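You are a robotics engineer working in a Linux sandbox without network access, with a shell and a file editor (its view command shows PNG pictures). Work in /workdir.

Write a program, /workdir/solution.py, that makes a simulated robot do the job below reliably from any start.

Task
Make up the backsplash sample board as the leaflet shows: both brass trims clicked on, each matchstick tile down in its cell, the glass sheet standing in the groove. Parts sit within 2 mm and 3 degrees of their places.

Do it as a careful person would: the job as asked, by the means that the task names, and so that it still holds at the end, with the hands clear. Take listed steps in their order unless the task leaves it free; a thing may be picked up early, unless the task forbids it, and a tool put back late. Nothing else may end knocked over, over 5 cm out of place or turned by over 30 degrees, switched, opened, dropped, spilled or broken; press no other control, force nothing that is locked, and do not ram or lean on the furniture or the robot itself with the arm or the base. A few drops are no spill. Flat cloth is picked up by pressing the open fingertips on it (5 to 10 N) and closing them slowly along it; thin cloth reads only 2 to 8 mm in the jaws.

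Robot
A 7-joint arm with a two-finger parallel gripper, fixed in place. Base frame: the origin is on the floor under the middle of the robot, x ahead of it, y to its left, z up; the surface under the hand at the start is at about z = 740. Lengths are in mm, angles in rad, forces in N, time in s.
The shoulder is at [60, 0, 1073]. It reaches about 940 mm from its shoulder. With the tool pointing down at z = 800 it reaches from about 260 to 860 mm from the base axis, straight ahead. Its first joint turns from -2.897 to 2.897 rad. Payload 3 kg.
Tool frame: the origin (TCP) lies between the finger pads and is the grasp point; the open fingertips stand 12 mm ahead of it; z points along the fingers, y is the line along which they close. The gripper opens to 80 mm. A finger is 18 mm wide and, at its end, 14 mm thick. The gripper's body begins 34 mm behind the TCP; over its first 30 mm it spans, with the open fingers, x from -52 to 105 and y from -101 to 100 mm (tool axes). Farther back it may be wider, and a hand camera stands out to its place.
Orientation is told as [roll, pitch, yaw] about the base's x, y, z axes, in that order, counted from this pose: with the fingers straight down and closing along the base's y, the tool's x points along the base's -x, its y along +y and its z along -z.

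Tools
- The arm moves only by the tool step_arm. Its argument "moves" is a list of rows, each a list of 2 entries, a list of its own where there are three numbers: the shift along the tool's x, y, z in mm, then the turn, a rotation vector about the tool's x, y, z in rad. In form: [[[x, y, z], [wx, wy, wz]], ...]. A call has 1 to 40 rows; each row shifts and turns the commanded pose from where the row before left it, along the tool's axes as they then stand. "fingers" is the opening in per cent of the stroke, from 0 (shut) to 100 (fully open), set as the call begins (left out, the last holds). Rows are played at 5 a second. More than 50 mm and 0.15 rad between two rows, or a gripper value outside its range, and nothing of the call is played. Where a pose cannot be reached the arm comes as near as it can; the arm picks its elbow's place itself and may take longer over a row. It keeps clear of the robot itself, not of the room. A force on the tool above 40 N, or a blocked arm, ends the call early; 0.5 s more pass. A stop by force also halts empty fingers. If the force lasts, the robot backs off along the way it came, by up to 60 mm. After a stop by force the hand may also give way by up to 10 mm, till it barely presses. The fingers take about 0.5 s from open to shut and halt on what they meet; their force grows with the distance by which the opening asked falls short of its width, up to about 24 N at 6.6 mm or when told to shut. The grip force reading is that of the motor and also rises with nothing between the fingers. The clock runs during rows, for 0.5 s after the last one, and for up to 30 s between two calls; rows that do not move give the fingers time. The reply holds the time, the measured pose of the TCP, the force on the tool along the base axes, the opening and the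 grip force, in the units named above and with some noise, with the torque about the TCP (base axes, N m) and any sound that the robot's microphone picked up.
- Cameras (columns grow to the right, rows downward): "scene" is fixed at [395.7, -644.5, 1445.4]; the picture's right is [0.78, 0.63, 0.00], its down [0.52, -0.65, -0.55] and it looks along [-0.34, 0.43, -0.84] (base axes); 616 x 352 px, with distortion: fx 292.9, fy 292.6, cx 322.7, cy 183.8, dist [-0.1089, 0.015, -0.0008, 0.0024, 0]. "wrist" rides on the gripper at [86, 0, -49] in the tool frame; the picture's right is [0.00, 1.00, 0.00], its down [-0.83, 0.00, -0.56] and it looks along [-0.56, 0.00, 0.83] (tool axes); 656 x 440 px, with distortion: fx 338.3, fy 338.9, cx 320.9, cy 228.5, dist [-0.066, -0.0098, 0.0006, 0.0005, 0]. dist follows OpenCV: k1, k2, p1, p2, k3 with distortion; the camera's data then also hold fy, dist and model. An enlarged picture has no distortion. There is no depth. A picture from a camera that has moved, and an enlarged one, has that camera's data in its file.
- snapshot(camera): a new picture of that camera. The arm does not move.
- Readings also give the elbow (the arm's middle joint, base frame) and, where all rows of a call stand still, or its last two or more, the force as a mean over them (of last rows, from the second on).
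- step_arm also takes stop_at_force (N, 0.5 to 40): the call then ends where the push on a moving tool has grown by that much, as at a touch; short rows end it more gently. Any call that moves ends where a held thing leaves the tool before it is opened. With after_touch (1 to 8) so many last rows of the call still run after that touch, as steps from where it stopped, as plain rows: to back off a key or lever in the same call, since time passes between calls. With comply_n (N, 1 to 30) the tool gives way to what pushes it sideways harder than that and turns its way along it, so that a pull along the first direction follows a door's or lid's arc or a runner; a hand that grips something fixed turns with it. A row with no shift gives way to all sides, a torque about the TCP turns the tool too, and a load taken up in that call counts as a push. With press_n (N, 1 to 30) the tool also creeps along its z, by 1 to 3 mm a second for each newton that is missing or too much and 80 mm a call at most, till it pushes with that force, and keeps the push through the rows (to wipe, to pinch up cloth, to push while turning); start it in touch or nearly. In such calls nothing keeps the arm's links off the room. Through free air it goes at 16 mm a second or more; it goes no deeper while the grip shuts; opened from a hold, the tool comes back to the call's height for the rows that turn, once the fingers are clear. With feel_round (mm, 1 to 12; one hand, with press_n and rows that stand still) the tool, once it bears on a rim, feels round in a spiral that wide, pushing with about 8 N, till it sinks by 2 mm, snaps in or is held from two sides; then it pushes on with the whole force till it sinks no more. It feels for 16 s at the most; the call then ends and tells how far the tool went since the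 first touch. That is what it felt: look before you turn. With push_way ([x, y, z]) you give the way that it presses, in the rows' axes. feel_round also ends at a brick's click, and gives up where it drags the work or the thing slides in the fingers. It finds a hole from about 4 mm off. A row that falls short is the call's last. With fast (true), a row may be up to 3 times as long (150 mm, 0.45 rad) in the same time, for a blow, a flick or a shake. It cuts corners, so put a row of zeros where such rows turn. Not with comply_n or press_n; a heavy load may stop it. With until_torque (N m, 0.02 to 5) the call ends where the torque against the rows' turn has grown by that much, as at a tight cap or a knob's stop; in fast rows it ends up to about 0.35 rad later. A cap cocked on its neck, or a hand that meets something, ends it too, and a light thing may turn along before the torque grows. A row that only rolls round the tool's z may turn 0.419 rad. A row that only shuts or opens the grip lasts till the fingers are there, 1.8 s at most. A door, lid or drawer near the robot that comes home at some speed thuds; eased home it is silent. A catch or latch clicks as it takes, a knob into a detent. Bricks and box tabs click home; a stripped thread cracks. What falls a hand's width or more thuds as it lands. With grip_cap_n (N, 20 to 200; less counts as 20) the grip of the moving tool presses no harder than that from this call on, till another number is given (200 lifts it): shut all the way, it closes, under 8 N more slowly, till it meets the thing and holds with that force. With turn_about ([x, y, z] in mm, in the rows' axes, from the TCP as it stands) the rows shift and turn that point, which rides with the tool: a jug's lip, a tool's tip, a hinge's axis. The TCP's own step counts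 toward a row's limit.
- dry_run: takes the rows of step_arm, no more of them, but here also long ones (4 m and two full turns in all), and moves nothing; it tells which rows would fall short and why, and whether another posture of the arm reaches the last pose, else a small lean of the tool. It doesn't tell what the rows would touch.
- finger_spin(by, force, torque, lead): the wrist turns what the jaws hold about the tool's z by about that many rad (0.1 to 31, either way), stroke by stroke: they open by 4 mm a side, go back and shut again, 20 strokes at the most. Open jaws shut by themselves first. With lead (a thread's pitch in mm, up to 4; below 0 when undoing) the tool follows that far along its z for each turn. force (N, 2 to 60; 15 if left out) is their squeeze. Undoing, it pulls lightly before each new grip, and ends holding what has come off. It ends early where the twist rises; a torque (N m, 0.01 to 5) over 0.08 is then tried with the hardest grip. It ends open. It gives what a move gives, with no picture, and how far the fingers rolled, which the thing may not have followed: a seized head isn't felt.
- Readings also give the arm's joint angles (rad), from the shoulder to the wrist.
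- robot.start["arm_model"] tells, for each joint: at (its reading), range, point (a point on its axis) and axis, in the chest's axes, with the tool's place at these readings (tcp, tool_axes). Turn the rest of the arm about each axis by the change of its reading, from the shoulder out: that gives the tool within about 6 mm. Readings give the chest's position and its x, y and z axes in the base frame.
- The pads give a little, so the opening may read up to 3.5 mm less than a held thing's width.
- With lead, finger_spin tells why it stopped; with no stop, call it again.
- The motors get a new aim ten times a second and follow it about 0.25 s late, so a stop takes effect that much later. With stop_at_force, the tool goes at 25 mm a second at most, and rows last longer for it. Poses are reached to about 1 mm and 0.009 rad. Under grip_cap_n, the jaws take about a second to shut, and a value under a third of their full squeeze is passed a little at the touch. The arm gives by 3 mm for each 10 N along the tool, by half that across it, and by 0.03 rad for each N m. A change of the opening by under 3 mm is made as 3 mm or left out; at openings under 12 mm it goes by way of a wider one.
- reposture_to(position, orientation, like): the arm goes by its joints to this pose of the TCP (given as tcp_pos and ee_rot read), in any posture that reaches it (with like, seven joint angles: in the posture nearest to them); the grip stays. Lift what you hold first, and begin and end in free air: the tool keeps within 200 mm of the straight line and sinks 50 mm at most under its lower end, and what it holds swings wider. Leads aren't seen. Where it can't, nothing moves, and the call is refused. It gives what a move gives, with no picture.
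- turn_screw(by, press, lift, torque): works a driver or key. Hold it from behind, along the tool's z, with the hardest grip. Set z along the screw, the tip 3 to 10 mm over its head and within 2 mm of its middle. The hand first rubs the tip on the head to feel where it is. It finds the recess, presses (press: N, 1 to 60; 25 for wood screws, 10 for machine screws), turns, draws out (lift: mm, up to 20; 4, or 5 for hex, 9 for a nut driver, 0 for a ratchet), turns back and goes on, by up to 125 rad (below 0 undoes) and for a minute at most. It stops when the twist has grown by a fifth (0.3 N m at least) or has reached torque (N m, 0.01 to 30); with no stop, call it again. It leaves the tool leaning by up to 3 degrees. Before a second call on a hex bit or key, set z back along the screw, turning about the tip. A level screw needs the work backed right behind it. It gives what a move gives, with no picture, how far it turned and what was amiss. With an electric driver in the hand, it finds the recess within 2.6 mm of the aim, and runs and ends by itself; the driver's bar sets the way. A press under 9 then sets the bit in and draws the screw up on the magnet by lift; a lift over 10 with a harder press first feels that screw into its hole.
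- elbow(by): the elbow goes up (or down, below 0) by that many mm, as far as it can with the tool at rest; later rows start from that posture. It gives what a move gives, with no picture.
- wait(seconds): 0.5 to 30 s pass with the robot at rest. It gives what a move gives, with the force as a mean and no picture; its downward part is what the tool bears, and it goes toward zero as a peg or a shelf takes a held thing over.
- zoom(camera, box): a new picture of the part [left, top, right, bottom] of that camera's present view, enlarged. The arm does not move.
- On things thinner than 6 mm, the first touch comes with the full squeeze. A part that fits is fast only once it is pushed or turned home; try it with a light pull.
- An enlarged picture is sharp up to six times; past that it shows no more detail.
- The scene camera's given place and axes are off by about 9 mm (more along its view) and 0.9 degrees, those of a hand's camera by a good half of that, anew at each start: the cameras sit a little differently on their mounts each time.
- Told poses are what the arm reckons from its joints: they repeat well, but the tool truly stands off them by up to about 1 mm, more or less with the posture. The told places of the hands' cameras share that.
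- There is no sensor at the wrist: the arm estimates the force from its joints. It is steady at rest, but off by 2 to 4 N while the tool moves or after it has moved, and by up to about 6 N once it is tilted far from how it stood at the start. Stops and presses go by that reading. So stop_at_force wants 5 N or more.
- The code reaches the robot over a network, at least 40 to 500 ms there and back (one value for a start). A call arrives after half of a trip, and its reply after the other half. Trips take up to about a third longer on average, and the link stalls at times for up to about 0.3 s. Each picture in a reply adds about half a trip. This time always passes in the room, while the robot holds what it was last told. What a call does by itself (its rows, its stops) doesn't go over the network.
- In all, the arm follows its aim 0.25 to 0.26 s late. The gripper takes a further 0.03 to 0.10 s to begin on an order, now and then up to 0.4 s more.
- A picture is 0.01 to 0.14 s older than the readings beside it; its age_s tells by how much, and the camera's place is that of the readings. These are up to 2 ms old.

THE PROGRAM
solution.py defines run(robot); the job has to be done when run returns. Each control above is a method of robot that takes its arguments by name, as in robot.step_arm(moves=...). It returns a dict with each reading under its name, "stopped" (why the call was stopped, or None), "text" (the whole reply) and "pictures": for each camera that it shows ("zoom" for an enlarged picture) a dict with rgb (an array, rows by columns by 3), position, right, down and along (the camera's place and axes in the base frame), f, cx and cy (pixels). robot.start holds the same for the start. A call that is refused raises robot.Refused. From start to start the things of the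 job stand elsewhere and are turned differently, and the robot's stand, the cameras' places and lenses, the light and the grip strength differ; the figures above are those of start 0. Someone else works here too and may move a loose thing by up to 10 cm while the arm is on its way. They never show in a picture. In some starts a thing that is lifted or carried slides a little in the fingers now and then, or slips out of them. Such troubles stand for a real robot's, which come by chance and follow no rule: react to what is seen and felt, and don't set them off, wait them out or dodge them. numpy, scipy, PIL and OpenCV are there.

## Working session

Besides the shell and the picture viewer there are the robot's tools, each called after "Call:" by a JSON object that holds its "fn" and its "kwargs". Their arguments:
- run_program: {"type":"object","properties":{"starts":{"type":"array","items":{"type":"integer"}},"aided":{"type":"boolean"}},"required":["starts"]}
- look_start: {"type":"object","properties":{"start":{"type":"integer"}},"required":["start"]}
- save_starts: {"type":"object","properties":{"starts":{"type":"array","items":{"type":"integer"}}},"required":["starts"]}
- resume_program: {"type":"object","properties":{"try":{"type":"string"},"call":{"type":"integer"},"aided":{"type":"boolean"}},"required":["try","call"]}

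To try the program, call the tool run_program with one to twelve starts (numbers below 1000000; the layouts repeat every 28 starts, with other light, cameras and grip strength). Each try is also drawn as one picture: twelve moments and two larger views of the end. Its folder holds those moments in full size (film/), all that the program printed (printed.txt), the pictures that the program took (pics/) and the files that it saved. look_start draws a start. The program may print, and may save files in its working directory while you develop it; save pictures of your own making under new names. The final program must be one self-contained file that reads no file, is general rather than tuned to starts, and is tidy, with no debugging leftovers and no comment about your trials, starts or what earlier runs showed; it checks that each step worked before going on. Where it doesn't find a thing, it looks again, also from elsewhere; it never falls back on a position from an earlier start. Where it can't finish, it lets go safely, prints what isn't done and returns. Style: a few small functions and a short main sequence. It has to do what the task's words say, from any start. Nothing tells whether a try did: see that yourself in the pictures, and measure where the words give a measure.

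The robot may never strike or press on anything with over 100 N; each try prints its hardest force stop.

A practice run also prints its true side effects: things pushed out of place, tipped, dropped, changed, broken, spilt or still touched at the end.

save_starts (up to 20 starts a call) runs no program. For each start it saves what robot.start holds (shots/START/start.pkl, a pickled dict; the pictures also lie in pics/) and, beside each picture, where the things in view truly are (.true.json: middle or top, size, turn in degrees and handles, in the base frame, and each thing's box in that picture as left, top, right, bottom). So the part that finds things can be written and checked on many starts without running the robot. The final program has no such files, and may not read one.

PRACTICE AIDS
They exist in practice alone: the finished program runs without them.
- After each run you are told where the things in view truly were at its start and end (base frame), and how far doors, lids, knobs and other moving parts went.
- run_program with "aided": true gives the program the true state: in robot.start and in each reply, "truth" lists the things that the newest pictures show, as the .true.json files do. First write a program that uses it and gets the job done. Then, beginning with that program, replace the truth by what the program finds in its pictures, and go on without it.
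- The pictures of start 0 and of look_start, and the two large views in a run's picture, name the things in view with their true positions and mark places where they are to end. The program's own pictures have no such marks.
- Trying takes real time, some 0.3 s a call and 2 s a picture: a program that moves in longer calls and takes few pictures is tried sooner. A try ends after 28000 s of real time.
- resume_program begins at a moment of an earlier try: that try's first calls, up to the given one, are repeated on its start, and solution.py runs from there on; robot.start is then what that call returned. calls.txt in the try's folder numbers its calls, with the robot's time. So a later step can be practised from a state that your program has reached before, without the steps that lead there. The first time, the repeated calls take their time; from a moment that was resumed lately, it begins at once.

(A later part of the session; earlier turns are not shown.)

```bash
cd /workdir; ls; ls dev src runs | head -150; wc -l src/*.py; python dev/ev.py runs/040_start42 runs/040_start28
```

```text
dev
pics
runs
shots
solution.py
src
start0
v
dev:
base.py
boards.pkl
build.sh
cal.pkl
collect.py
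colours.pkl
common.py
ev.py
exp1.py
exp10.py
exp11.py
exp2.py
exp3.py
exp4.py
exp5.py
exp6.py
exp7.py
exp8.py
exp9.py
fit1.py
fit2.py
fit3.py
hooks.py
inhand.pkl
mont.py
short.py
showlog.py
src_ctx3
src_ctx4
src_ctx5
src_ctx6
src_ctx7a
sub.py
t2.py
t_17.py
t_bench.py
t_board.py
t_cal.py
t_cal2.py
t_cell.py
t_col.py
t_col2.py
t_dbg.py
t_dist.py
t_div.py
t_fallen.py
t_false.py
t_feat.py
t_floor.py
t_glare.py
t_glass.py
t_glass2.py
t_inhand.py
t_inhand2.py
t_inhand3.py
t_leaf.py
t_map.py
t_mount.py
t_mount2.py
t_plan.py
t_slides.py
t_slot.py
t_spot.py
t_sweep.py
t_x.py
truth.py
x0.pkl

runs:
002_start1
004_start0
005_start0
006_start0
007_start0
008_start0
009_start0
009_start1
009_start11
009_start13
009_start17
009_start2
009_start3
009_start4
009_start5
009_start7
010_start0
010_start11
010_start19
010_start4
011_start19
012_start19
013_start0
014_start0
015_start0
016_start0
017_start0
018_start0
018_start1
018_start10
018_start11
018_start2
018_start3
018_start4
018_start5
018_start6
018_start7
018_start8
018_start9
019_start2
019_start4
020_start4
021_start4
022_start4
023_start7
024_start7
025_start12
025_start13
025_start14
025_start15
025_start16
025_start17
025_start18
025_start19
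026_start2
026_start6
027_start2
028_start2
029_start20
029_start21
029_start22
030_start15
031_start15
032_start15
033_start23
033_start24
033_start25
033_start26
033_start27
033_start32
033_start43
033_start45
034_start28
034_start29
034_start30
034_start31
034_start33
034_start34
034_start35
034_start36
  499 src/a_core.py
   81 src/b_look.py
  214 src/c_see.py
  176 src/d_bench.py
  154 src/e_plan.py
  432 src/f_act.py
 1556 total
040_start42 1:pf 6:tr,sl,slip2 8:sv8,tr4,rp 9:pf 12:pf4,f40 15:sl 16:sv,SLID 18:ge
040_start28 0:tr,sl2,lo2,slip2,up4 3:ns5,tr,lo,sw16 14:sl 15:sl3 16:hn 18:ge
```

```bash
cd /workdir; cat src/a_core.py src/b_look.py
```

```text
"""Make up the backsplash sample board: two brass trims, sixteen tiles and a glass sheet.

Lengths are in mm. A pose is a 4 x 4 matrix. The hand's frame has its origin at the TCP, z up
along the fingers, y along their stroke and the camera on its -x side. The board's frame has its
origin in the middle of the cells' floor, x toward the groove and z up. A part's frame has its
origin in the part's middle, x along its length and z up.
"""
import itertools
from dataclasses import dataclass, replace

import cv2
import numpy as np
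from scipy import ndimage
from scipy.optimize import least_squares
from scipy.spatial.transform import Rotation

# The leaflet's rows in its order, from the groove forward; each from left to right, with the
# tiles' lengths in cell units.
ROWS = (
    (("teal", 3), ("white", 2), ("blue", 3)),
    (("white", 4), ("grey", 4)),
    (("blue", 2), ("teal", 3), ("white", 3)),
    (("grey", 3), ("white", 3), ("teal", 2)),
    (("teal", 4), ("blue", 4)),
    (("white", 2), ("grey", 4), ("blue", 2)),
)

# The kit.
CELL_UNIT, ROW_PITCH, JOINT = 26.0, 19.0, 4.0
RIB_PROFILE = np.array([[1.6, 0.0], [1.6, 2.1], [0.0, 5.4]])
CELL_FLOOR, FRAME_X, FRAME_SIZE = 21.0, 16.0, (174.0, 258.0, 20.0)
TILE_WIDTH, TILE_HEIGHT, ROUNDING = 15.0, 10.0, 0.9
TRIM_SIZE, TRIM_Y, TRIM_TOP, TRIM_SLOT = (115.6, 13.8, 12.0), 114.5, 11.8, 4.5
GLASS_SIZE, GROOVE_X, RACK_FLOOR, RACK_SIZE = (200.0, 6.0, 90.0), 82.8, 8.0, (228.0, 58.0, 26.0)
LEAFLET_SLOPE = 1.8

# The robot.
SURFACE_Z = 740.0
SHOULDER = np.array([60.0, 0.0, 1073.0])
WRIST_HEIGHT, WRIST_OFFSET, NEAREST, FARTHEST = 207.0, 88.0, 215.0, 715.0
TOOL_AXES = np.diag([-1.0, 1.0, -1.0])
TIP, PAD_FRONT, PAD_GIVE, STROKE = 12.4, 8.8, 0.9, 80.0
RELEASE, RUB = 6.0, 1.2  # how far the fingers open to let go, and how far they press in to slide a part
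CAMERA_MOUNT = np.array([[0, 0.8270, 0.5622, -85.9], [1, 0, 0, 0.1], [0, 0.5622, -0.8270, 49.35], [0, 0, 0, 1]])
WHOLE_PICTURE = (0, 0, 656, 440)


class Trouble(Exception):
    """A step could not be done."""


# ---------------------------------------------------------------- poses

def pose(x=0.0, y=0.0, z=0.0, yaw=0.0, pitch=0.0, roll=0.0):
    m = np.eye(4)
    m[:3, 3] = x, y, z
    if yaw or pitch or roll:
        m[:3, :3] = Rotation.from_euler("xyz", [roll, pitch, yaw]).as_matrix()
    return m


def twist(v):
    """The pose of a shift v[:3] and a rotation vector v[3:6]."""
    m = pose(*v[:3])
    m[:3, :3] = Rotation.from_rotvec(v[3:6]).as_matrix()
    return m


def untwist(m):
    return np.r_[m[:3, 3], Rotation.from_matrix(m[:3, :3]).as_rotvec()]


def apply(m, points):
    return np.asarray(points, float) @ m[:3, :3].T + m[:3, 3]


def between(a, b):
    """Pose b as seen from pose a."""
    return np.linalg.solve(a, b)


def gap(a, b):
    """How far two poses are apart, a turn counted at a lever of 50 mm."""
    return np.linalg.norm(untwist(between(a, b)) * [1, 1, 1, 50, 50, 50])


def raised(m, height):
    return pose(z=height) @ m


def wrap(angle, middle=0.0, period=2 * np.pi):
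    return (angle - middle + period / 2) % period - period / 2 + middle


def yaw_of(m):
    return np.arctan2(m[1, 0] - m[0, 1], m[0, 0] + m[1, 1])


def polar(m):
    """Distance and bearing of a pose from the shoulder's axis."""
    x, y = m[:2, 3] - SHOULDER[:2]
    return np.hypot(x, y), np.arctan2(y, x)


def at_polar(distance, bearing, z, yaw=0.0):
    return pose(SHOULDER[0], yaw=bearing) @ pose(distance, 0, z, yaw)


def wrist_turn(hand):
    """The hand's yaw against its bearing, on the branch that the last joint covers."""
    return wrap(yaw_of(hand) - polar(hand)[1], 0.7)


def wrist_place(hand):
    """The middle of the arm's wrist, which stands off the hand's axis toward the shoulder."""
    up = hand[:3, 2]
    flange = hand[:3, 3] + WRIST_HEIGHT * up
    inward = SHOULDER - flange - up * (up @ (SHOULDER - flange))
    return flange + WRIST_OFFSET * inward / np.linalg.norm(inward)


def reachable(hand, spare=0.0):
    stretch = np.linalg.norm(wrist_place(hand) - SHOULDER)
    return NEAREST + spare < stretch < FARTHEST - spare and -1.9 < wrist_turn(hand) < 3.3


# ---------------------------------------------------------------- the arm

class Arm:
    """Keeps the commanded pose of the hand and turns goals into rows."""

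    def __init__(self, robot):
        self.robot, self.reading, self.offset, self.snaps = robot, robot.start, np.zeros(3), 0
        self.aim = self.measured

    @property
    def told(self):
        roll, pitch, yaw = self.reading["ee_rot"]
        return pose(*self.reading["tcp_pos"], yaw, pitch, roll)

    @property
    def measured(self):
        return pose(*self.offset) @ self.told

    @property
    def width(self):
        return self.reading["width"]

    def agree_with(self, hand):
        """Count positions from here on as the camera does, which tells this pose for the hand."""
        shift = hand[:3, 3] - self.measured[:3, 3]
        self.offset, self.aim = self.offset + shift, pose(*shift) @ self.aim

    def rows(self, path):
        steps = [untwist(between(a, b)).reshape(2, 3) @ TOOL_AXES for a, b in zip([self.aim] + path, path)]
        return np.round(steps, 6).tolist()

    def can_follow(self, path):
        path = path[::-1][::len(path) // 40 + 1][::-1]
        try:
            return "every row is in reach" in self.robot.dry_run(moves=self.rows(path))["text"]
        except self.robot.Refused:
            return False

    def follow(self, path, settle=0, **options):
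        """Run through the poses; False if the arm was stopped or fell short on the way."""
        path = path + path[-1:] * settle
        for first in range(0, len(path), 40):
            leg = path[first:first + 40]
            try:
                self.reading = self.robot.step_arm(moves=self.rows(leg), **options)
            except self.robot.Refused as refusal:
                raise Trouble(f"a move was refused: {refusal}") from refusal
            self.snaps += "snap" in str(self.reading.get("heard"))
            if self.reading["stopped"] or gap(leg[-1], self.measured) > 12:
                poses = [m for a, b in zip([self.aim] + leg, leg) for m in line(a, b, 0.25)]
                nearest = min(poses, key=lambda m: gap(m, self.measured))
                self.aim = nearest if gap(nearest, self.measured) < 2.5 else self.measured
                return False
            self.aim = leg[-1]
        return True

    def move(self, goal, step=20.0, **options):
        return self.follow(line(self.aim, goal, step), **options)

    def travel(self, path, **options):
        """Follow a path through free air."""
        if not self.follow(path, settle=1, **options):
            raise Trouble("the arm did not get where it was sent")
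        self.aim = self.aim @ twist(0.3 * untwist(between(self.aim, self.measured)))

    def fingers(self, width):
        self.follow([self.aim], fingers=opening(width))

    def rise(self, height):
        self.move(raised(self.aim, height))

    def let_go(self):
        """Set down whatever is held, open the fingers and get clear."""
        if self.reading["grasp_force"] > 8 and self.width > 2:
            self.move(raised(self.aim, SURFACE_Z + TIP - self.aim[2, 3]), step=4, stop_at_force=6)
            self.fingers(self.width + RELEASE)
        self.rise(max(20.0, SURFACE_Z + 150 - self.aim[2, 3]))

    @property
    def twisted(self):
        return abs(self.reading["joint angles"][2]) > 1.0

    def untwist_elbow(self):
        """Bring the elbow back into the upright plane through the hand, which has to be in free air."""
        _, lift, _, bend, _, tilt, _ = self.reading["joint angles"]
        like = [polar(self.aim)[1], lift, 0.0, bend, 0.0, tilt, -wrist_turn(self.aim)]
        try:
            self.reading = self.robot.reposture_to(position=list(self.reading["tcp_pos"]),
                                                   orientation=list(self.reading["ee_rot"]), like=like)
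        except self.robot.Refused:
            LOG("REPOSTURE REFUSED")
            return
        LOG("reposture", self.reading["joint angles"], untwist(between(self.aim, self.measured)), self.reading["stopped"])
        self.aim = self.measured


def opening(width):
    return 100 * min(width, STROKE) / STROKE


def arc(a, b, height):
    """Poses that rise from a to the height, swing round the base and come down on b."""
    start, end = (raised(m, max(0.0, height - m[2, 3])) for m in (a, b))
    return line(a, start, 20) + [start] + swing(start, end) + [end] + line(end, b, 20)


def line(a, b, step):
    change = untwist(between(a, b))
    count = int(np.ceil(max(np.linalg.norm(change[:3]) / step, np.linalg.norm(change[3:]) / 0.13, 1e-9)))
    return [a @ twist(change * k / count) for k in range(1, count + 1)]


def swing(a, b, fineness=1):
    """Poses from a to b along an arc round the base, the wrist turning the way its range allows."""
    def split(m):
        lean = between(at_polar(*polar(m), m[2, 3]), m @ pose(yaw=-wrist_turn(m)))
        return np.r_[polar(m), m[2, 3], wrist_turn(m), untwist(lean)[3:]]

    start, change = split(a), split(b) - split(a)
    length = np.linalg.norm(change[:3] * [1, max(polar(a)[0], polar(b)[0]), 1])
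    turn = abs(change[1] + change[3]) + 0.9 * np.linalg.norm(change[[1, 4, 5]])
    count = int(np.ceil(max(length / 40, turn / 0.13, 1e-9))) * fineness
    values = [start + change * k / count for k in range(1, count + 1)]
    return [at_polar(*v[:3]) @ twist(np.r_[0, 0, 0, v[4:]]) @ pose(yaw=v[3]) for v in values]


# ---------------------------------------------------------------- pictures and edge fitting

def lattice(xs, ys, z=0.0):
    """A level grid of points: rows along xs, columns along ys."""
    return np.stack(np.meshgrid(xs, ys, [z], indexing="ij"), -1)[:, :, 0]


def told_place(picture):
    return np.vstack([np.column_stack([picture[k] for k in ("right", "down", "along", "position")]), [0, 0, 0, 1]])


class View:
    """An enlarged picture of the wrist camera. The correction is that of the camera's told mount
    (six values) and focal length (one)."""

    def __init__(self, picture, correction, width=STROKE, mount=CAMERA_MOUNT):
        self.picture, self.correction, self.width = picture, correction, width
        self.rgb, self.told = picture["rgb"].astype(np.float32), told_place(picture)
        self.hand = self.told @ np.linalg.inv(mount)

    @property
    def camera(self):
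        return self.told @ twist(self.correction)

    def project(self, points):
        seen = apply(np.linalg.inv(self.camera), points)
        focal = self.picture["f"] * (1 + self.correction[6])
        return focal * seen[..., :2] / np.maximum(seen[..., 2:], 1.0) + [self.picture["cx"], self.picture["cy"]]

    def sample(self, pixels):
        """Colours at the pixels, nan outside the picture."""
        grid = np.clip(pixels, -9, 9999).reshape(len(pixels), -1, 2).astype(np.float32)
        colours = cv2.remap(self.rgb, grid, None, cv2.INTER_LINEAR, borderValue=(np.nan,) * 3)
        return colours.reshape(pixels.shape[:-1] + (3,))

    def behind_fingers(self, points):
        """Which points the fingers or the palm may hide."""
        eye = between(self.hand, self.camera)[:3, 3]
        rays = apply(np.linalg.inv(self.hand), points) - eye
        hit = eye + rays * (-PAD_FRONT - eye[0]) / np.maximum(rays[..., :1], 1e-6)
        rise, side = hit[..., 2] + TIP, np.abs(hit[..., 1]) - self.width / 2
        return (rise > 0) & (side > -0.2 * self.width / 2) & (side < 16 + np.maximum(rise - 17, 0)) | (rise > 31)

    def plan(self, plane, xs, ys):
        """The picture laid flat on a plane: rows along xs, columns along ys, nan where unseen."""
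        points = apply(plane, lattice(xs, ys))
        colours = self.sample(self.project(points))
        colours[self.behind_fingers(points)] = np.nan
        return colours


def edge(start, end, count, contrast=0):
    """Samples on an edge: place, direction, and 1 if it is brighter on its right, 0 if unknown."""
    start, end = np.asarray(start, float), np.asarray(end, float)
    direction = (end - start) / np.linalg.norm(end - start)
    return np.c_[np.linspace(start, end, count), np.tile(np.r_[direction, contrast], (count, 1))]


def box_edges(size, eye, creases):
    """The outline of a box with rounded corners as it shows from the eye, with or without its creases."""
    half, found = np.asarray(size) / 2, []
    for axis, signs in itertools.product(range(3), itertools.product((1, -1), repeat=2)):
        corner, way = np.insert(signs, axis, 0), np.eye(3)[axis]
        faces = np.sum(corner * eye > half)
        if faces == 1 or faces == 2 and creases:
            core = corner * (half - ROUNDING)
            out = np.cross(way, eye - core) if faces == 1 else corner
            middle = core + ROUNDING * out * np.sign(out @ corner) / np.linalg.norm(out)
            reach = way * (half[axis] - min(2.5, half[axis] / 2))
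            found.append(edge(middle - reach, middle + reach, 12 if half[axis] > 15 else 2 if axis == 2 else 8))
    return np.vstack(found)


class EdgeScan:
    """The picture's contrast across each sample of a model's edges."""

    def __init__(self, view, edges, at, reach):
        self.view, self.at = view, at
        points = apply(at, edges[:, :3])
        pixels = view.project(points)
        along = view.project(apply(at, edges[:, :3] + edges[:, 3:6])) - pixels
        along /= np.linalg.norm(along, axis=1, keepdims=True) + 1e-9
        normals = along[:, ::-1] * [-1, 1]
        scales = view.picture["f"] / np.linalg.norm(points - view.camera[:3, 3], axis=1)
        self.steps = np.arange(-reach, reach + 0.01, 0.1)
        across = pixels[:, None] + self.steps[:, None] * (scales[:, None] * normals)[:, None]
        strips = np.mean([view.sample(across + k * along[:, None]) for k in (-2, -1, 0, 1, 2)], axis=0)
        blur = max(2.0, 9.0 / np.median(scales))
        slopes = ndimage.gaussian_filter1d(np.sqrt(strips), blur, axis=1, order=1) * blur * 2.5
        signed = np.maximum(edges[:, 6:] * slopes.sum(2) / np.sqrt(3), 0)
        contrast = np.where(edges[:, 6:] == 0, np.linalg.norm(slopes, axis=2), signed)
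        keep = np.isfinite(contrast[:, len(self.steps) // 2])
        self.contrast, self.points = np.nan_to_num(contrast[keep]), edges[keep, :3]
        self.pixels, self.normals = pixels[keep], (normals / scales[:, None])[keep]

    def shifts(self, at):
        """How far each sample moves across its edge, in mm, with the model at another pose."""
        return np.sum((self.view.project(apply(at, self.points)) - self.pixels) * self.normals, axis=1)

    def gradient(self, motions):
        return np.column_stack([self.shifts(self.at @ twist(m)) for m in motions])

    def search(self, motions, reach):
        """The pose, of a grid of them along three motions, with most contrast under its edges."""
        values = np.linspace(-reach, reach, 21)
        grid = np.array(list(itertools.product(values, repeat=3)))
        strength = ndimage.gaussian_filter1d(self.contrast / (self.contrast + 2.0), max(1.0, reach / 2), axis=1)
        index = np.rint((grid @ self.gradient(motions).T - self.steps[0]) * 10).astype(int)
        scores = strength[np.arange(len(strength)), np.clip(index, 0, len(self.steps) - 1)].sum(1)
        return self.at @ twist(grid[np.argmax(scores)] @ motions)

    def peaks(self, window):
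        """For each sample, where the nearest clear edge lies and whether there is one."""
        c = self.contrast
        tops = np.zeros_like(c)
        tops[:, 1:-1] = c[:, 1:-1] * ((c[:, 1:-1] > c[:, :-2]) & (c[:, 1:-1] >= c[:, 2:]))
        tops *= (tops > 0.35) * (np.abs(self.steps) <= window) / (1 + (self.steps / window * 2) ** 2)
        return self.steps[np.argmax(tops, axis=1)], tops.max(1) > 0


def motions(names, lever):
    """Unit motions by name (x, y, z, and roll, pitch, yaw as r, p, w): 1 mm at the lever's end."""
    return np.diag([1, 1, 1] + [1 / lever] * 3)[["xyzrpw".index(n) for n in names]]


def align(view, outline, at, lever, reach=0.0, search="xyw", refine="xyw", windows=(1.2, 0.7)):
    """Fit a model to the picture. outline(eye) gives its edges. Returns the pose and the share of
    the edges that the picture bears out."""
    def scan(span):
        return EdgeScan(view, outline(between(at, view.camera)[:3, 3]), at, span)

    if len(scan(1.0).points) < 12:
        return at, 0.0
    while reach >= 2.0:
        at = scan(2.2 * reach).search(motions(search, lever), reach)
        reach /= 3
    for window in windows:
        edges, free = scan(window + 2.0), motions(refine, lever)
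        offsets, found = edges.peaks(window)
        gradient = edges.gradient(free)[found]
        fit = least_squares(lambda v: np.r_[gradient @ v - offsets[found], 0.15 * v], np.zeros(len(free)),
                            loss="cauchy", f_scale=window / 4)
        at = at @ twist(fit.x @ free)
    return at, support(view, outline, at)


def support(view, outline, at, tolerance=0.6):
    """The share of a model's edges that the picture shows within the tolerance, or within a pixel."""
    eye = between(at, view.camera)[:3, 3]
    edges = EdgeScan(view, outline(eye), at, 3.0)
    tolerance = max(tolerance, np.linalg.norm(eye) / view.picture["f"])
    return edges.peaks(tolerance)[1].mean() if len(edges.points) >= 12 else 0.0


# ---------------------------------------------------------------- the board and the camera

def cells():
    """Colour, middle (x, y) and length of each tile's cell, in the leaflet's order."""
    for index, row in enumerate(ROWS):
        left = 4 * CELL_UNIT
        for colour, units in row:
            length = units * CELL_UNIT
            yield colour, np.array([(2.5 - index) * ROW_PITCH, left - length / 2]), length
            left -= length


def cell_edges(eye, middle, length):
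    """The outline of an empty cell's dark floor between its white ribs."""
    found = []
    for out in np.array([[1, 0], [0, 1], [-1, 0], [0, -1]]):
        way = np.array([-out[1], out[0]])
        half = np.array([ROW_PITCH, length]) / 2
        distances = np.abs(out) @ half - RIB_PROFILE[:, 0]
        eye_out = (eye[:2] - middle) @ out
        inmost = np.argmin((distances - eye_out) / (eye[2] - RIB_PROFILE[:, 1]))
        centre, z = middle + out * distances[inmost], RIB_PROFILE[inmost, 1]
        reach = np.abs(way) @ half - 7.5
        found.append(edge([*(centre - way * reach), z], [*(centre + way * reach), z], 4 if out[1] else 6, 1))
    return np.vstack(found)


def grid_edges(eye):
    return np.vstack([cell_edges(eye, middle, length) for _, middle, length in cells()])


def log_colours(colours):
    """Log brightness, blueness and greenness."""
    r, g, b = np.moveaxis(np.log(colours + 8.0), -1, 0)
    return np.stack([(r + g + b) / 3, b - r, g - 0.7 * r - 0.3 * b], axis=-1)


def rectangles(mask, xs, ys):
    """Pose, length, width and filled share of the rectangle round each patch of a plan's mask."""
    step = xs[1] - xs[0]
    for contour in cv2.findContours(mask.astype(np.uint8), cv2.RETR_EXTERNAL, cv2.CHAIN_APPROX_NONE)[0]:
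        (x, y), (a, b), angle = cv2.minAreaRect(contour[:, :, ::-1].copy())
        yaw = wrap(np.radians(angle + 90 * (b > a)), 0, np.pi)
        filled = cv2.contourArea(contour) / max(a * b, 1)
        yield pose(xs[0] + x * step, ys[0] + y * step, 0, yaw), (max(a, b) + 1) * step, (min(a, b) + 1) * step, filled


def spot_board(view):
    """Rough poses for the board: patches of its grid's size that lack the colour of wood."""
    xs, ys = np.arange(100.0, 1000, 2), np.arange(-800.0, 800, 2)
    blueness = log_colours(view.plan(pose(z=SURFACE_Z + CELL_FLOOR), xs, ys))[..., 1]
    for level in (-0.4, -0.3, -0.5, -0.2, -0.6):
        mask = cv2.morphologyEx((blueness > level).astype(np.uint8), cv2.MORPH_OPEN, np.ones((11, 11)))
        for at, length, width, filled in rectangles(mask, xs, ys):
            if 195 < length < 250 and 102 < width < 135 and filled > 0.8:
                yield pose(*at[:2, 3], SURFACE_Z + CELL_FLOOR, wrap(yaw_of(at) + np.pi / 2, polar(at)[1], np.pi))


def facing(target, distance, pitch=0.0):
    """The hand's pose that puts the target in the middle of the picture, the hand turned like it."""
    hand = target @ pose(pitch=pitch)
    return hand @ pose(*-apply(CAMERA_MOUNT, [0, 0, distance]))


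def fit_board(view, guess):
    """The board's pose in one view, and the share of its grid that the view bears out."""
    best = guess, 0.0
    for across, along in itertools.product((0, -ROW_PITCH, ROW_PITCH), (0, -14, 14)):
        if best[1] < 0.85:
            fit = align(view, grid_edges, guess @ pose(across, along), 100, 9, refine="xyzrpw",
                        windows=(8, 6, 4, 2, 1.2, 0.7))
            best = max(best, fit, key=lambda f: f[1])
    return best


def solve_camera(views, boards):
    """Set the camera's correction to what agrees best with all views, and give the board's pose."""
    scans = [EdgeScan(v, grid_edges(between(b, v.camera)[:3, 3]), b, 3.0) for v, b in zip(views, boards)]
    peaks = [scan.peaks(0.8) for scan in scans]
    level = pose(*boards[0][:2, 3], SURFACE_Z + CELL_FLOOR, yaw_of(boards[0]))

    def board_at(values):
        return level @ pose(values[7], values[8], 0, 0.01 * values[9])

    def misfit(values):
        views[0].correction[:] = values[:7] * [1, 1, 1, 0.003, 0.003, 0.003, 0.002]
        errors = [(scan.shifts(board_at(values)) - offsets)[found] for scan, (offsets, found) in zip(scans, peaks)]
        return np.concatenate(errors + [0.05 * values[:6], 0.5 * values[6:7]])

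    values = least_squares(misfit, np.zeros(10), loss="soft_l1", f_scale=0.3).x
    if np.median(np.abs(misfit(values))) > 0.4:
        raise Trouble("the views of the board do not agree")
    return board_at(values)


class Camera:
    """The wrist camera: takes views and knows how its true mount differs from the told one."""

    def __init__(self, arm):
        self.arm, self.correction, self.mount, self.poses = arm, np.zeros(7), CAMERA_MOUNT, []

    def learn_mount(self, picture):
        """Work out the told mount from the told poses so far; those of the hand share a small level offset."""
        self.poses.append((self.arm.told, between(self.arm.told, told_place(picture))))
        hands, mounts = np.moveaxis(self.poses, 1, 0)
        terms = np.vstack([np.c_[np.eye(3), hand[:2, :3].T] for hand in hands] + [0.2 * np.eye(5)[3:]])
        place = np.linalg.lstsq(terms, np.r_[mounts[:, :3, 3].ravel(), 0, 0], rcond=None)[0][:3]
        self.mount = twist(np.r_[place, Rotation.from_matrix(mounts[:, :3, :3]).mean().as_rotvec()])

    def look(self, points=None):
        """A picture of the whole field, or of the part of it that holds the points."""
        box = WHOLE_PICTURE
        if points is not None:
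            whole = View(self.arm.robot.start["pictures"]["wrist"], self.correction)
            whole.told = self.arm.measured @ self.mount
            pixels = whole.project(points)
            low = np.clip(pixels.min(0), 0, np.subtract(box[2:], 110))
            box = np.r_[low, np.clip(pixels.max(0), low + 110, box[2:])].round().tolist()
        picture = self.arm.robot.zoom(camera="wrist", box=list(box))["pictures"]["zoom"]
        self.learn_mount(picture)
        view = View(picture, self.correction, self.arm.width, self.mount)
        self.arm.agree_with(view.hand)
        return view


def corners(at, size):
    return apply(at, np.array(list(itertools.product((-0.5, 0.5), repeat=3))) * size)


def overlook(distance, bearing, yaw=np.pi, height=430.0):
    """The hand's pose for a picture of the table from above."""
    hand = at_polar(distance, bearing, SURFACE_Z + height, yaw) @ pose(pitch=0.5)
    return hand @ pose(*-CAMERA_MOUNT[:3, 3])


def find_board(arm, camera):
    """Look over the table till the board's grid shows."""
    for distance, bearing in itertools.product((500, 380), (0.0, -0.7, 0.7)):
        arm.travel(arc(arm.aim, overlook(distance, bearing, 0.0), SURFACE_Z + 250), fingers=100)
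        for guess in spot_board(camera.look()):
            arm.travel(arc(arm.aim, facing(guess, 260), 0))
            board, share = fit_board(camera.look(corners(guess, (190, 280, 0))), guess)
            if share > 0.75:
                return pose(*board[:2, 3], guess[2, 3], yaw_of(board))
    raise Trouble("the board was not found")


def calibrate(arm, camera):
    """Find the board and, from views of it all round, the camera's true mount."""
    board = find_board(arm, camera)
    views, boards = [], []
    for distance, yaw in ((220, 0.0), (220, -1.3), (360, -1.2), (360, 1.57), (220, 1.57), (240, 2.8)):
        arm.travel(arc(arm.aim, facing(board @ pose(yaw=yaw), distance), 0))
        view = camera.look(corners(board, (160, 250, 0)))
        fitted, share = fit_board(view, board)
        LOG("cal", share, fitted[:3, 3])
        if share > 0.75:
            views.append(view)
            boards.append(fitted)
    if len(views) < 4:
        raise Trouble("the board did not show clearly")
    return solve_camera(views, boards)


def survey(arm, camera, board, attempt=0):
    """Views from above that cover the table round the board; each attempt takes them from other places."""
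    nearer, aside = ((0, 0.0), (70, 0.2), (-30, -0.2), (130, 0.0))[attempt % 4]
    stations = [(480, turn) for turn in (-0.75, 0.0, 0.75)] + [(720, turn) for turn in (0.66, 0.22, -0.22, -0.66)]
    for distance, turn in stations:
        hand = overlook(distance - nearer, polar(board)[1] + turn + aside)
        arm.travel(arc(arm.aim, hand, SURFACE_Z + 320), fingers=100)
        yield camera.look()
        if arm.twisted and distance < 500:
            arm.untwist_elbow()
```

```bash
cd /workdir; cat src/c_see.py src/d_bench.py
```

```text
# ---------------------------------------------------------------- finding the parts

@dataclass(eq=False)
class Part:
    """A tile (by its colour), a trim or the glass, and where it is or has to go."""
    kind: str
    size: tuple
    at: np.ndarray
    share: float = 0.0
    upset: bool = False

    def outline(self, eye):
        edges = box_edges(self.size, eye, creases=self.kind in ("glass", "brass"))
        return edges[edges[:, 2] > -20]

    def like(self, other):
        return self.kind == other.kind and self.size[0] == other.size[0]

    def fitted(self, view, reach, **options):
        """The part as the view shows it, within reach of where it was."""
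        at, share = align(view, self.outline, self.at, self.size[0] / 2, reach, **options)
        return replace(self, at=at, share=share)

    def lying(self, on_side):
        """The part lying flat or on its side, on the same ground."""
        width, height = sorted(self.size[1:], reverse=not on_side)
        at = raised(self.at, (height - self.size[2]) / 2)
        return replace(self, size=(self.size[0], width, height), at=at, upset=on_side)

    def become(self, other):
        self.size, self.at, self.upset = other.size, other.at, other.upset

    @property
    def clear(self):
        return self.share > {"brass": 0.35, "glass": 0.75}.get(self.kind, 0.55)

    @property
    def on_table(self):
        return self.at[2, 3] < SURFACE_Z + 12


def tile_size(units):
    return units * CELL_UNIT - JOINT, TILE_WIDTH, TILE_HEIGHT


KIT = {(colour, tile_size(units)[0]) for row in ROWS for colour, units in row} | {("brass", TRIM_SIZE[0])}


def top_points(size, inset):
    """A grid of points on a box's top."""
    xs, ys = (np.linspace(inset - s / 2, s / 2 - inset, n) for s, n in zip(size, (12, 3)))
    return lattice(xs, ys, size[2] / 2).reshape(-1, 3)


def side_points(size, eye, distance):
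    """Points beside each of a box's four sides that it does not hide from the eye."""
    half, sides = np.asarray(size) / 2, []
    for out in np.array([[1, 0, 0], [-1, 0, 0], [0, 1, 0], [0, -1, 0]]):
        middle = out * (half + distance) + [0, 0, -half[2] if out @ eye > np.abs(out) @ half else half[2]]
        reach = 0.7 * half * np.cross(out, [0, 0, 1])
        sides.append(np.linspace(middle - reach, middle + reach, 9))
    return np.array(sides)


def stand_out(colours, step):
    """How each point of a plan differs in log colour from its surroundings."""
    features = log_colours(cv2.GaussianBlur(colours, (0, 0), 1.0))
    features -= np.nanmedian(features[::8, ::8], axis=(0, 1))
    gains = np.array([40, 150, 400])
    coded = np.clip(np.nan_to_num(features) * gains + 128, 0, 255).astype(np.uint8)
    return features - (cv2.medianBlur(coded, int(35 / step) * 2 + 1) - 128.0) / gains


def kind_of(colour, wood):
    """What a thing is, by its log colour and that of the wood round it."""
    bright, blue, green = colour - wood
    if green > 0.25:
        return "teal"
    if colour[1] - 2.5 * green > 0.22:
        return "blue"
    if blue > 0.25:
        return "white" if bright + colour[0] > 5.32 else "grey"
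    return "brass" if green > 0.03 else None


def colour_at(view, points):
    """The median log colour over the last axis of points; nan if any of them is out of sight."""
    colours = log_colours(view.sample(view.project(points)))
    colours[view.behind_fingers(points)] = np.nan
    return np.median(colours, axis=-2)


def top_colour(view, part):
    return colour_at(view, apply(part.at, top_points(part.size, 4.0)))


def identify(view, part):
    """What a box that was fitted to the view is; None unless it stands out on all four sides."""
    eye = between(part.at, view.camera)[:3, 3]
    top = top_colour(view, part)
    sides = colour_at(view, apply(part.at, side_points(part.size, eye, 5.0)))
    contrasts = np.linalg.norm((top - sides) * [0.2, 1, 3], axis=1)
    if contrasts.min() > max(0.15, 0.4 * np.median(contrasts)):
        return kind_of(top, np.median(sides, axis=0))


def locate(view, part, reach):
    """A tile or a trim fitted to the view, whether it lies flat or on its side."""
    flat = part.lying(False).fitted(view, reach)
    if flat.share < 0.8:
        tipped = part.lying(True).fitted(view, reach)
        if tipped.share > max(0.8, flat.share + 0.15):
            return tipped
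    return flat


def confirm(view, part):
    """The part, if the view shows it on the table about where it was."""
    seen = locate(view, part, 6.0)
    return seen if seen.clear and seen.on_table and identify(view, seen) == part.kind else None


def shows_slot(view, trim):
    """Whether a trim's top has the sharp steps of the slot that belongs underneath."""
    xs, ys = np.linspace(-46, 46, 47), TRIM_SLOT * np.array([-3, -2, -1, 0, 1, 2, 3]) / 3
    colours = np.log(view.plan(raised(trim.at, trim.size[2] / 2), xs, ys) + 8)
    steps = np.linalg.norm(np.diff(colours, 3, axis=1)[:, [0, -1]], axis=2)
    return np.mean(steps.min(1) > 0.3) > 0.5


def see_glass(view, glass):
    """The glass fitted to the view, whether it stands upright or leans."""
    half = GLASS_SIZE[2] / 2
    starts = [glass.at @ pose(z=-half, roll=lean) @ pose(z=half) for lean in (0, -0.06, 0.06)]
    fits = [replace(glass, at=at).fitted(view, 0.0, refine="xyzrpw", windows=(3, 2, 1.2, 0.7))
            for at in starts + [glass.fitted(view, 6.0).at]]
    return max(fits, key=lambda fit: fit.share)


def spot_parts(view):
    """The tiles and trims that lie on the table in a view from above."""
    eye = view.camera[:3, 3]
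    step = (eye[2] - SURFACE_Z) / 340
    xs, ys = (middle + step * np.arange(-360, 360) for middle in eye[:2])
    difference = stand_out(view.plan(pose(z=SURFACE_Z + 6), xs, ys), step)
    guesses, found = [], []
    for channel, level in ((1, 0.3), (1, 0.15), (1, 0.7), (2, 0.35), (2, 0.06), (2, 0.035)):
        mask = (difference[..., channel] > level).astype(np.uint8)
        mask = cv2.morphologyEx(mask, cv2.MORPH_OPEN, cv2.getStructuringElement(cv2.MORPH_ELLIPSE, (5, 5)))
        for at, length, width, filled in rectangles(mask, xs, ys):
            if 38 < length < 135 and 8 < width < 32 and filled > 0.6:
                size = TRIM_SIZE if level < 0.1 else tile_size(int(np.clip(round(length / CELL_UNIT), 2, 4)))
                at = raised(at, SURFACE_Z + size[2] / 2)
                if abs(length - size[0] - 3) < 16 and not any(g.size == size and gap(g.at, at) < 3 for g in guesses):
                    guesses.append(Part("brass" if size == TRIM_SIZE else "tile", size, at))
    for part in (locate(view, guess, 4.0) for guess in guesses):
        part.kind = identify(view, part)
        if (part.kind, part.size[0]) in KIT and part.clear:
            found.append(part)
    return best_of(found)


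def covers(at, size, margin, points):
    """Which of the points lie over or under a box."""
    return np.all(np.abs(apply(np.linalg.inv(at), points)[..., :2]) < np.array(size[:2]) / 2 + margin, axis=-1)


def spot_by_colour(view, plane, part, colour, known):
    """How well, and at which pose, a patch on the board is like the part's top, the known parts aside."""
    xs, ys, taps = np.arange(-130.0, 160), np.arange(-190.0, 190), np.arange(-66.0, 67)
    points, kernel, eye = apply(plane, lattice(xs, ys)), lattice(taps, taps), view.camera[:3, 3]
    colours = np.nan_to_num(log_colours(view.plan(plane, xs, ys)), nan=-9.0)
    likeness = np.exp(-10 * np.sum((np.tanh(colours / 0.4) - np.tanh(colour / 0.4))[..., 1:] ** 2, axis=2))
    if part.kind in ("white", "grey"):
        likeness *= (colours[..., 0] > 4.8) == (part.kind == "white")
    for other in known:
        on_top = eye + (points - eye) * (other.at[2, 3] + other.size[2] / 2 - eye[2]) / (plane[2, 3] - eye[2])
        likeness[covers(other.at, other.size, 2.0, on_top)] *= 0.3
    allowed = covers(plane @ pose(FRAME_X), FRAME_SIZE, 12.0, points) & steep(view, points)
    best = 0.0, plane
    for yaw in np.arange(0, np.pi, np.pi / 60):
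        core, body, halo = (covers(pose(yaw=yaw), part.size, margin, kernel) for margin in (-1.5, 1.5, 6.0))
        scores = allowed * cv2.filter2D(likeness, -1, core / core.sum() - (halo & ~body) / (halo & ~body).sum())
        row, column = np.unravel_index(np.argmax(scores), scores.shape)
        best = max(best, (scores[row, column], plane @ pose(xs[row], ys[column], 0, yaw)), key=lambda b: b[0])
    return best


def overlap(a, b):
    return np.all(np.abs(between(a.at, b.at)[:2, 3]) < (a.size[0] / 2, 8))


def best_of(parts):
    """Of parts that claim the same place, the one that the pictures bear out best."""
    def merit(part):
        return part.share + part.size[0] / 200 + sum(part.like(p) and overlap(part, p) for p in parts) / 10

    kept = []
    for part in sorted(parts, key=merit, reverse=True):
        if not any(overlap(other, part) for other in kept):
            kept.append(part)
    return kept


def steep(view, points):
    rays = points - view.camera[:3, 3]
    return np.linalg.norm(rays[..., :2], axis=-1) < -0.4 * rays[..., 2]


def in_sight(view, part):
    """Whether the view looks steeply down on the part's place, with nothing of the hand before it."""
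    return steep(view, part.at[:3, 3]) and np.isfinite(colour_at(view, corners(part.at, np.add(part.size, 20)))).all()


# ---------------------------------------------------------------- the table and what is on it

def block(xs, ys, z, step):
    """A level grid of points over a rectangle."""
    axes = [np.linspace(low, high, int(np.ceil((high - low) / step)) + 1) for low, high in (xs, ys)]
    return lattice(*axes, z).reshape(-1, 3)


def finger_points(width):
    """Points on the fingers' tips and flanks, with 2 mm to spare."""
    tiers = block((-11, 11), (0, 16), -TIP, 4), block((-11, 11), (0, 16), 2, 8), block((-13, 13), (0, 29), 20, 7)
    finger = np.vstack(tiers) + [0, width / 2, 0]
    return np.vstack([finger, finger * [1, -1, 1]])


def body_points(margin):
    """Points on the undersides of the hand's body, its camera and its flange."""
    tiers = ((-27, 27, 100, 34), (27, 52, 40, 45), (-106, -65, 25, 48), (-34, 34, 104, 70), (-110, 52, 40, 72),
             (-85, 85, 60, 103))
    return np.vstack([block((back - margin, front + margin), (-side - margin, side + margin), z - margin, max(12, z / 4))
                      for back, front, side, z in tiers])


BODY, TIGHT_BODY = body_points(7.0), body_points(1.5)
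SHUT_FINGERS, FINGERTIPS = finger_points(0) + [0, 0, 6], block((-9, 9), (-14, 14), -TIP, 2)
WRIST = np.vstack([block((-40, 40), (-40, 40), -75, 20), block((-75, 75), (-75, 75), -45, 20)])


def under(part, margin, lift=0.0):
    """Points on a part's underside and a margin round it."""
    x, y, z = np.array(part.size) / 2 + (margin, margin, -lift)
    return apply(part.at, block((-x, x), (-y, y), -z, 5))


def wider_than(mask, count):
    return cv2.morphologyEx(mask.astype(np.uint8), cv2.MORPH_OPEN, np.ones((count, count))) > 0


class Bench:
    """The parts on the table, and a map of how high things stand over it."""
    STEP = 2.0
    XS, YS = np.arange(-500, 560, STEP), np.arange(-800, 800, STEP)

    def __init__(self, board, views):
        self.board, self.ground = board, raised(board, -CELL_FLOOR)
        self.to_map = np.diag([1 / self.STEP] * 2 + [1, 1]) @ np.linalg.inv(self.ground @ pose(self.XS[0], self.YS[0]))
        self.walls, self.clutter = self.find_obstacles(views)
        self.fittings = [Part("frame", FRAME_SIZE, board @ pose(FRAME_X, 0, -11)),
                         Part("ribs", (117, 232, 10.8), board),
                         Part("groove", (29.5, 226, 34), board @ pose(GROOVE_X))]
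        self.loose, self.laid, self.colours = [], [], {}
        self.floor = np.nanmedian([top_colour(view, replace(cell, at=raised(cell.at, -TILE_HEIGHT)))
                                   for view in views for cell in places(board)[2:-1]], axis=0)
        self.find_glass(views)
        self.take_stock(views)

    def plans(self, views, height):
        """The views' log colours on a plane, against those of the wood."""
        colours = np.array([v.plan(raised(self.ground, height), self.XS, self.YS) for v in views])
        features = log_colours(colours)
        features -= np.nanmedian(features[:, 150:330:5, 200:600:5], axis=(0, 1, 2))
        return features, colours

    def find_glass(self, views):
        """Note the glass and its rack, by the strip at the height of its top that is not wood in any view."""
        top = RACK_FLOOR + GLASS_SIZE[2]
        blueness = np.fmin.reduce(self.plans(views, top - 2)[0][..., 1])
        found = []
        for level in (0.2, 0.3, 0.4):
            for at, length, width, filled in rectangles(blueness > level, self.XS, self.YS):
                if 185 < length < 225 and width < 30:
                    glass = Part("glass", GLASS_SIZE, self.ground @ raised(at, top - GLASS_SIZE[2] / 2))
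                    found += [glass.fitted(view, 6.0) for view in views]
        if found:
            glass = max(found, key=lambda fit: sum(support(view, fit.outline, fit.at, 1.5) for view in views))
            self.fittings.append(Part("rack", RACK_SIZE, pose(*glass.at[:2, 3], SURFACE_Z + 13, yaw_of(glass.at))))
            self.loose.append(glass)

    def find_obstacles(self, views):
        """Heights of the leaflets, which lean back from their front edges, and a mask of the lesser things."""
        features, colours = self.plans(views, 0)
        features[colours[..., 0] > 245] = 0
        bright, blue, green = np.moveaxis(features, -1, 0)
        odd = (green - 0.3 * blue > 0.1) | (bright < -0.65)
        clutter = (np.fmin.reduce(blue) > 0.22) | (odd.sum(0) > 0.6 * np.isfinite(bright).sum(0))
        clutter[(np.abs(self.XS - FRAME_X) < 110)[:, None] & (np.abs(self.YS) < 145)] = False
        clutter = ndimage.binary_fill_holes(ndimage.binary_closing(clutter, iterations=3))
        wide = wider_than(clutter & (self.XS > 120)[:, None], 13)
        large = ndimage.binary_propagation(wider_than(wide, 31), mask=wide)
        large = ndimage.binary_dilation(large, np.ones((1, 17)))
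        depth = np.cumsum(np.maximum.accumulate(large, axis=0), axis=0) * self.STEP
        return np.where(depth > 0, np.minimum(LEAFLET_SLOPE * depth + 5, 290), -5.0), wider_than(clutter, 4)

    def outline_mask(self, part, margin):
        mask = np.zeros(self.walls.shape, np.uint8)
        outline = apply(self.to_map, corners(part.at, np.add(part.size, 2 * margin)))[:, 1::-1]
        cv2.fillConvexPoly(mask, cv2.convexHull(np.rint(outline).astype(np.int32)), 1)
        return mask > 0

    def lookup(self, heights, points):
        """How far the points lie above what the map shows under them."""
        x, y, z = apply(self.to_map, points).T
        return z - heights[np.clip(np.rint(x), 0, len(self.XS) - 1).astype(int),
                           np.clip(np.rint(y), 0, len(self.YS) - 1).astype(int)]

    def heights(self, without=()):
        heights = np.maximum(self.walls, np.where(self.clutter, 18.0, -5.0))
        for part in self.fittings + self.laid + self.loose:
            if part not in without:
                mask = self.outline_mask(part, 4.0 if part.kind == "glass" else 0.0)
                heights[mask] = np.maximum(heights[mask], corners(part.at, part.size)[:, 2].max() - SURFACE_Z)
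        return heights

    def spot_fallen(self, view, wanted, heights, seen):
        """A part like the wanted one that lies astray on the board, or None."""
        known = [part for part in self.laid + best_of(seen) if part.kind in (wanted.kind, "brass")]
        score, at = spot_by_colour(view, raised(self.board, 13), wanted, self.colours[wanted.kind], known)
        points = under(replace(wanted, at=at), -3.0)
        lengthwise, clearance = apply(np.linalg.inv(at), points)[:, 0], self.lookup(heights, points)
        fall = np.mean([clearance[side * lengthwise > -3].min() for side in (1, -1)])
        rough = replace(wanted, at=raised(at, -fall))
        fit = locate(view, rough, 4.0)
        LOG("fallen?", score, between(self.board, fit.at)[:3, 3], fit.share, TRUTH(fit.at))
        return replace(fit if fit.clear else rough, share=0.6 + score / 3) if score > 0.36 and not rough.on_table else None

    def take_stock(self, views, wanted=None):
        """Replace what is known of the loose tiles and trims by what the views show. The wanted
        part is looked for on the board too, if its like has been in the hand."""
        small = [part for part in self.loose if part.kind != "glass"]
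        heights, seen = self.heights(small), []
        heights[heights < 19] = 0
        for view in views:
            found = spot_parts(view) + [confirm(view, part) for part in small if in_sight(view, part)]
            seen += [part for part in found
                     if part and self.lookup(heights, np.linspace(part.at[:3, 3], view.camera[:3, 3], 200)[:70]).min() > 0]
        if wanted and wanted.kind in self.colours:
            seen += [part for part in (self.spot_fallen(view, wanted, heights, seen) for view in views) if part]
        seen = best_of(seen)
        for part in seen:
            self.clutter[self.outline_mask(part, 9.0)] = False
        gone = [part for part in small
                if any(in_sight(view, part) for view in views) or any(overlap(other, part) for other in seen)]
        self.loose = seen + [part for part in self.loose if part not in gone]

    def filled(self, view, goal):
        """Whether the view shows something other than the floor of an empty cell in the place."""
        bright, blue, _ = top_colour(view, goal) - self.floor
        return not (bright < 0.3 and abs(blue) < 0.08)

    def forget(self, part):
        self.loose = [other for other in self.loose if other is not part]

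    def headroom(self, heights, hand, points, body=BODY):
        """How far the arm, with these points of the fingers or the load, is above everything."""
        points = np.vstack([apply(hand, np.vstack([body, points])), WRIST + wrist_place(hand)])
        return self.lookup(heights, points).min()

    def route(self, start, goal, points):
        """A path over everything in the way, no higher than it needs to be."""
        heights = self.heights()
        for height in SURFACE_Z + np.array([70, 95, 130, 170, 230]):
            ends = [raised(m, max(0.0, height - m[2, 3])) for m in (start, goal)]
            if all(self.headroom(heights, m, points) > 10 for m in swing(*ends, fineness=3)):
                return arc(start, goal, height)
        return arc(start, goal, SURFACE_Z + 330)


def map_bench(arm, camera, board):
    """Survey the table till the glass, the tallest thing to keep clear of, is known."""
    for attempt in range(4):
        bench = Bench(board, list(survey(arm, camera, board, attempt)))
        if any(part.kind == "glass" for part in bench.loose):
            return bench
    raise Trouble("the glass sheet was not found")
```

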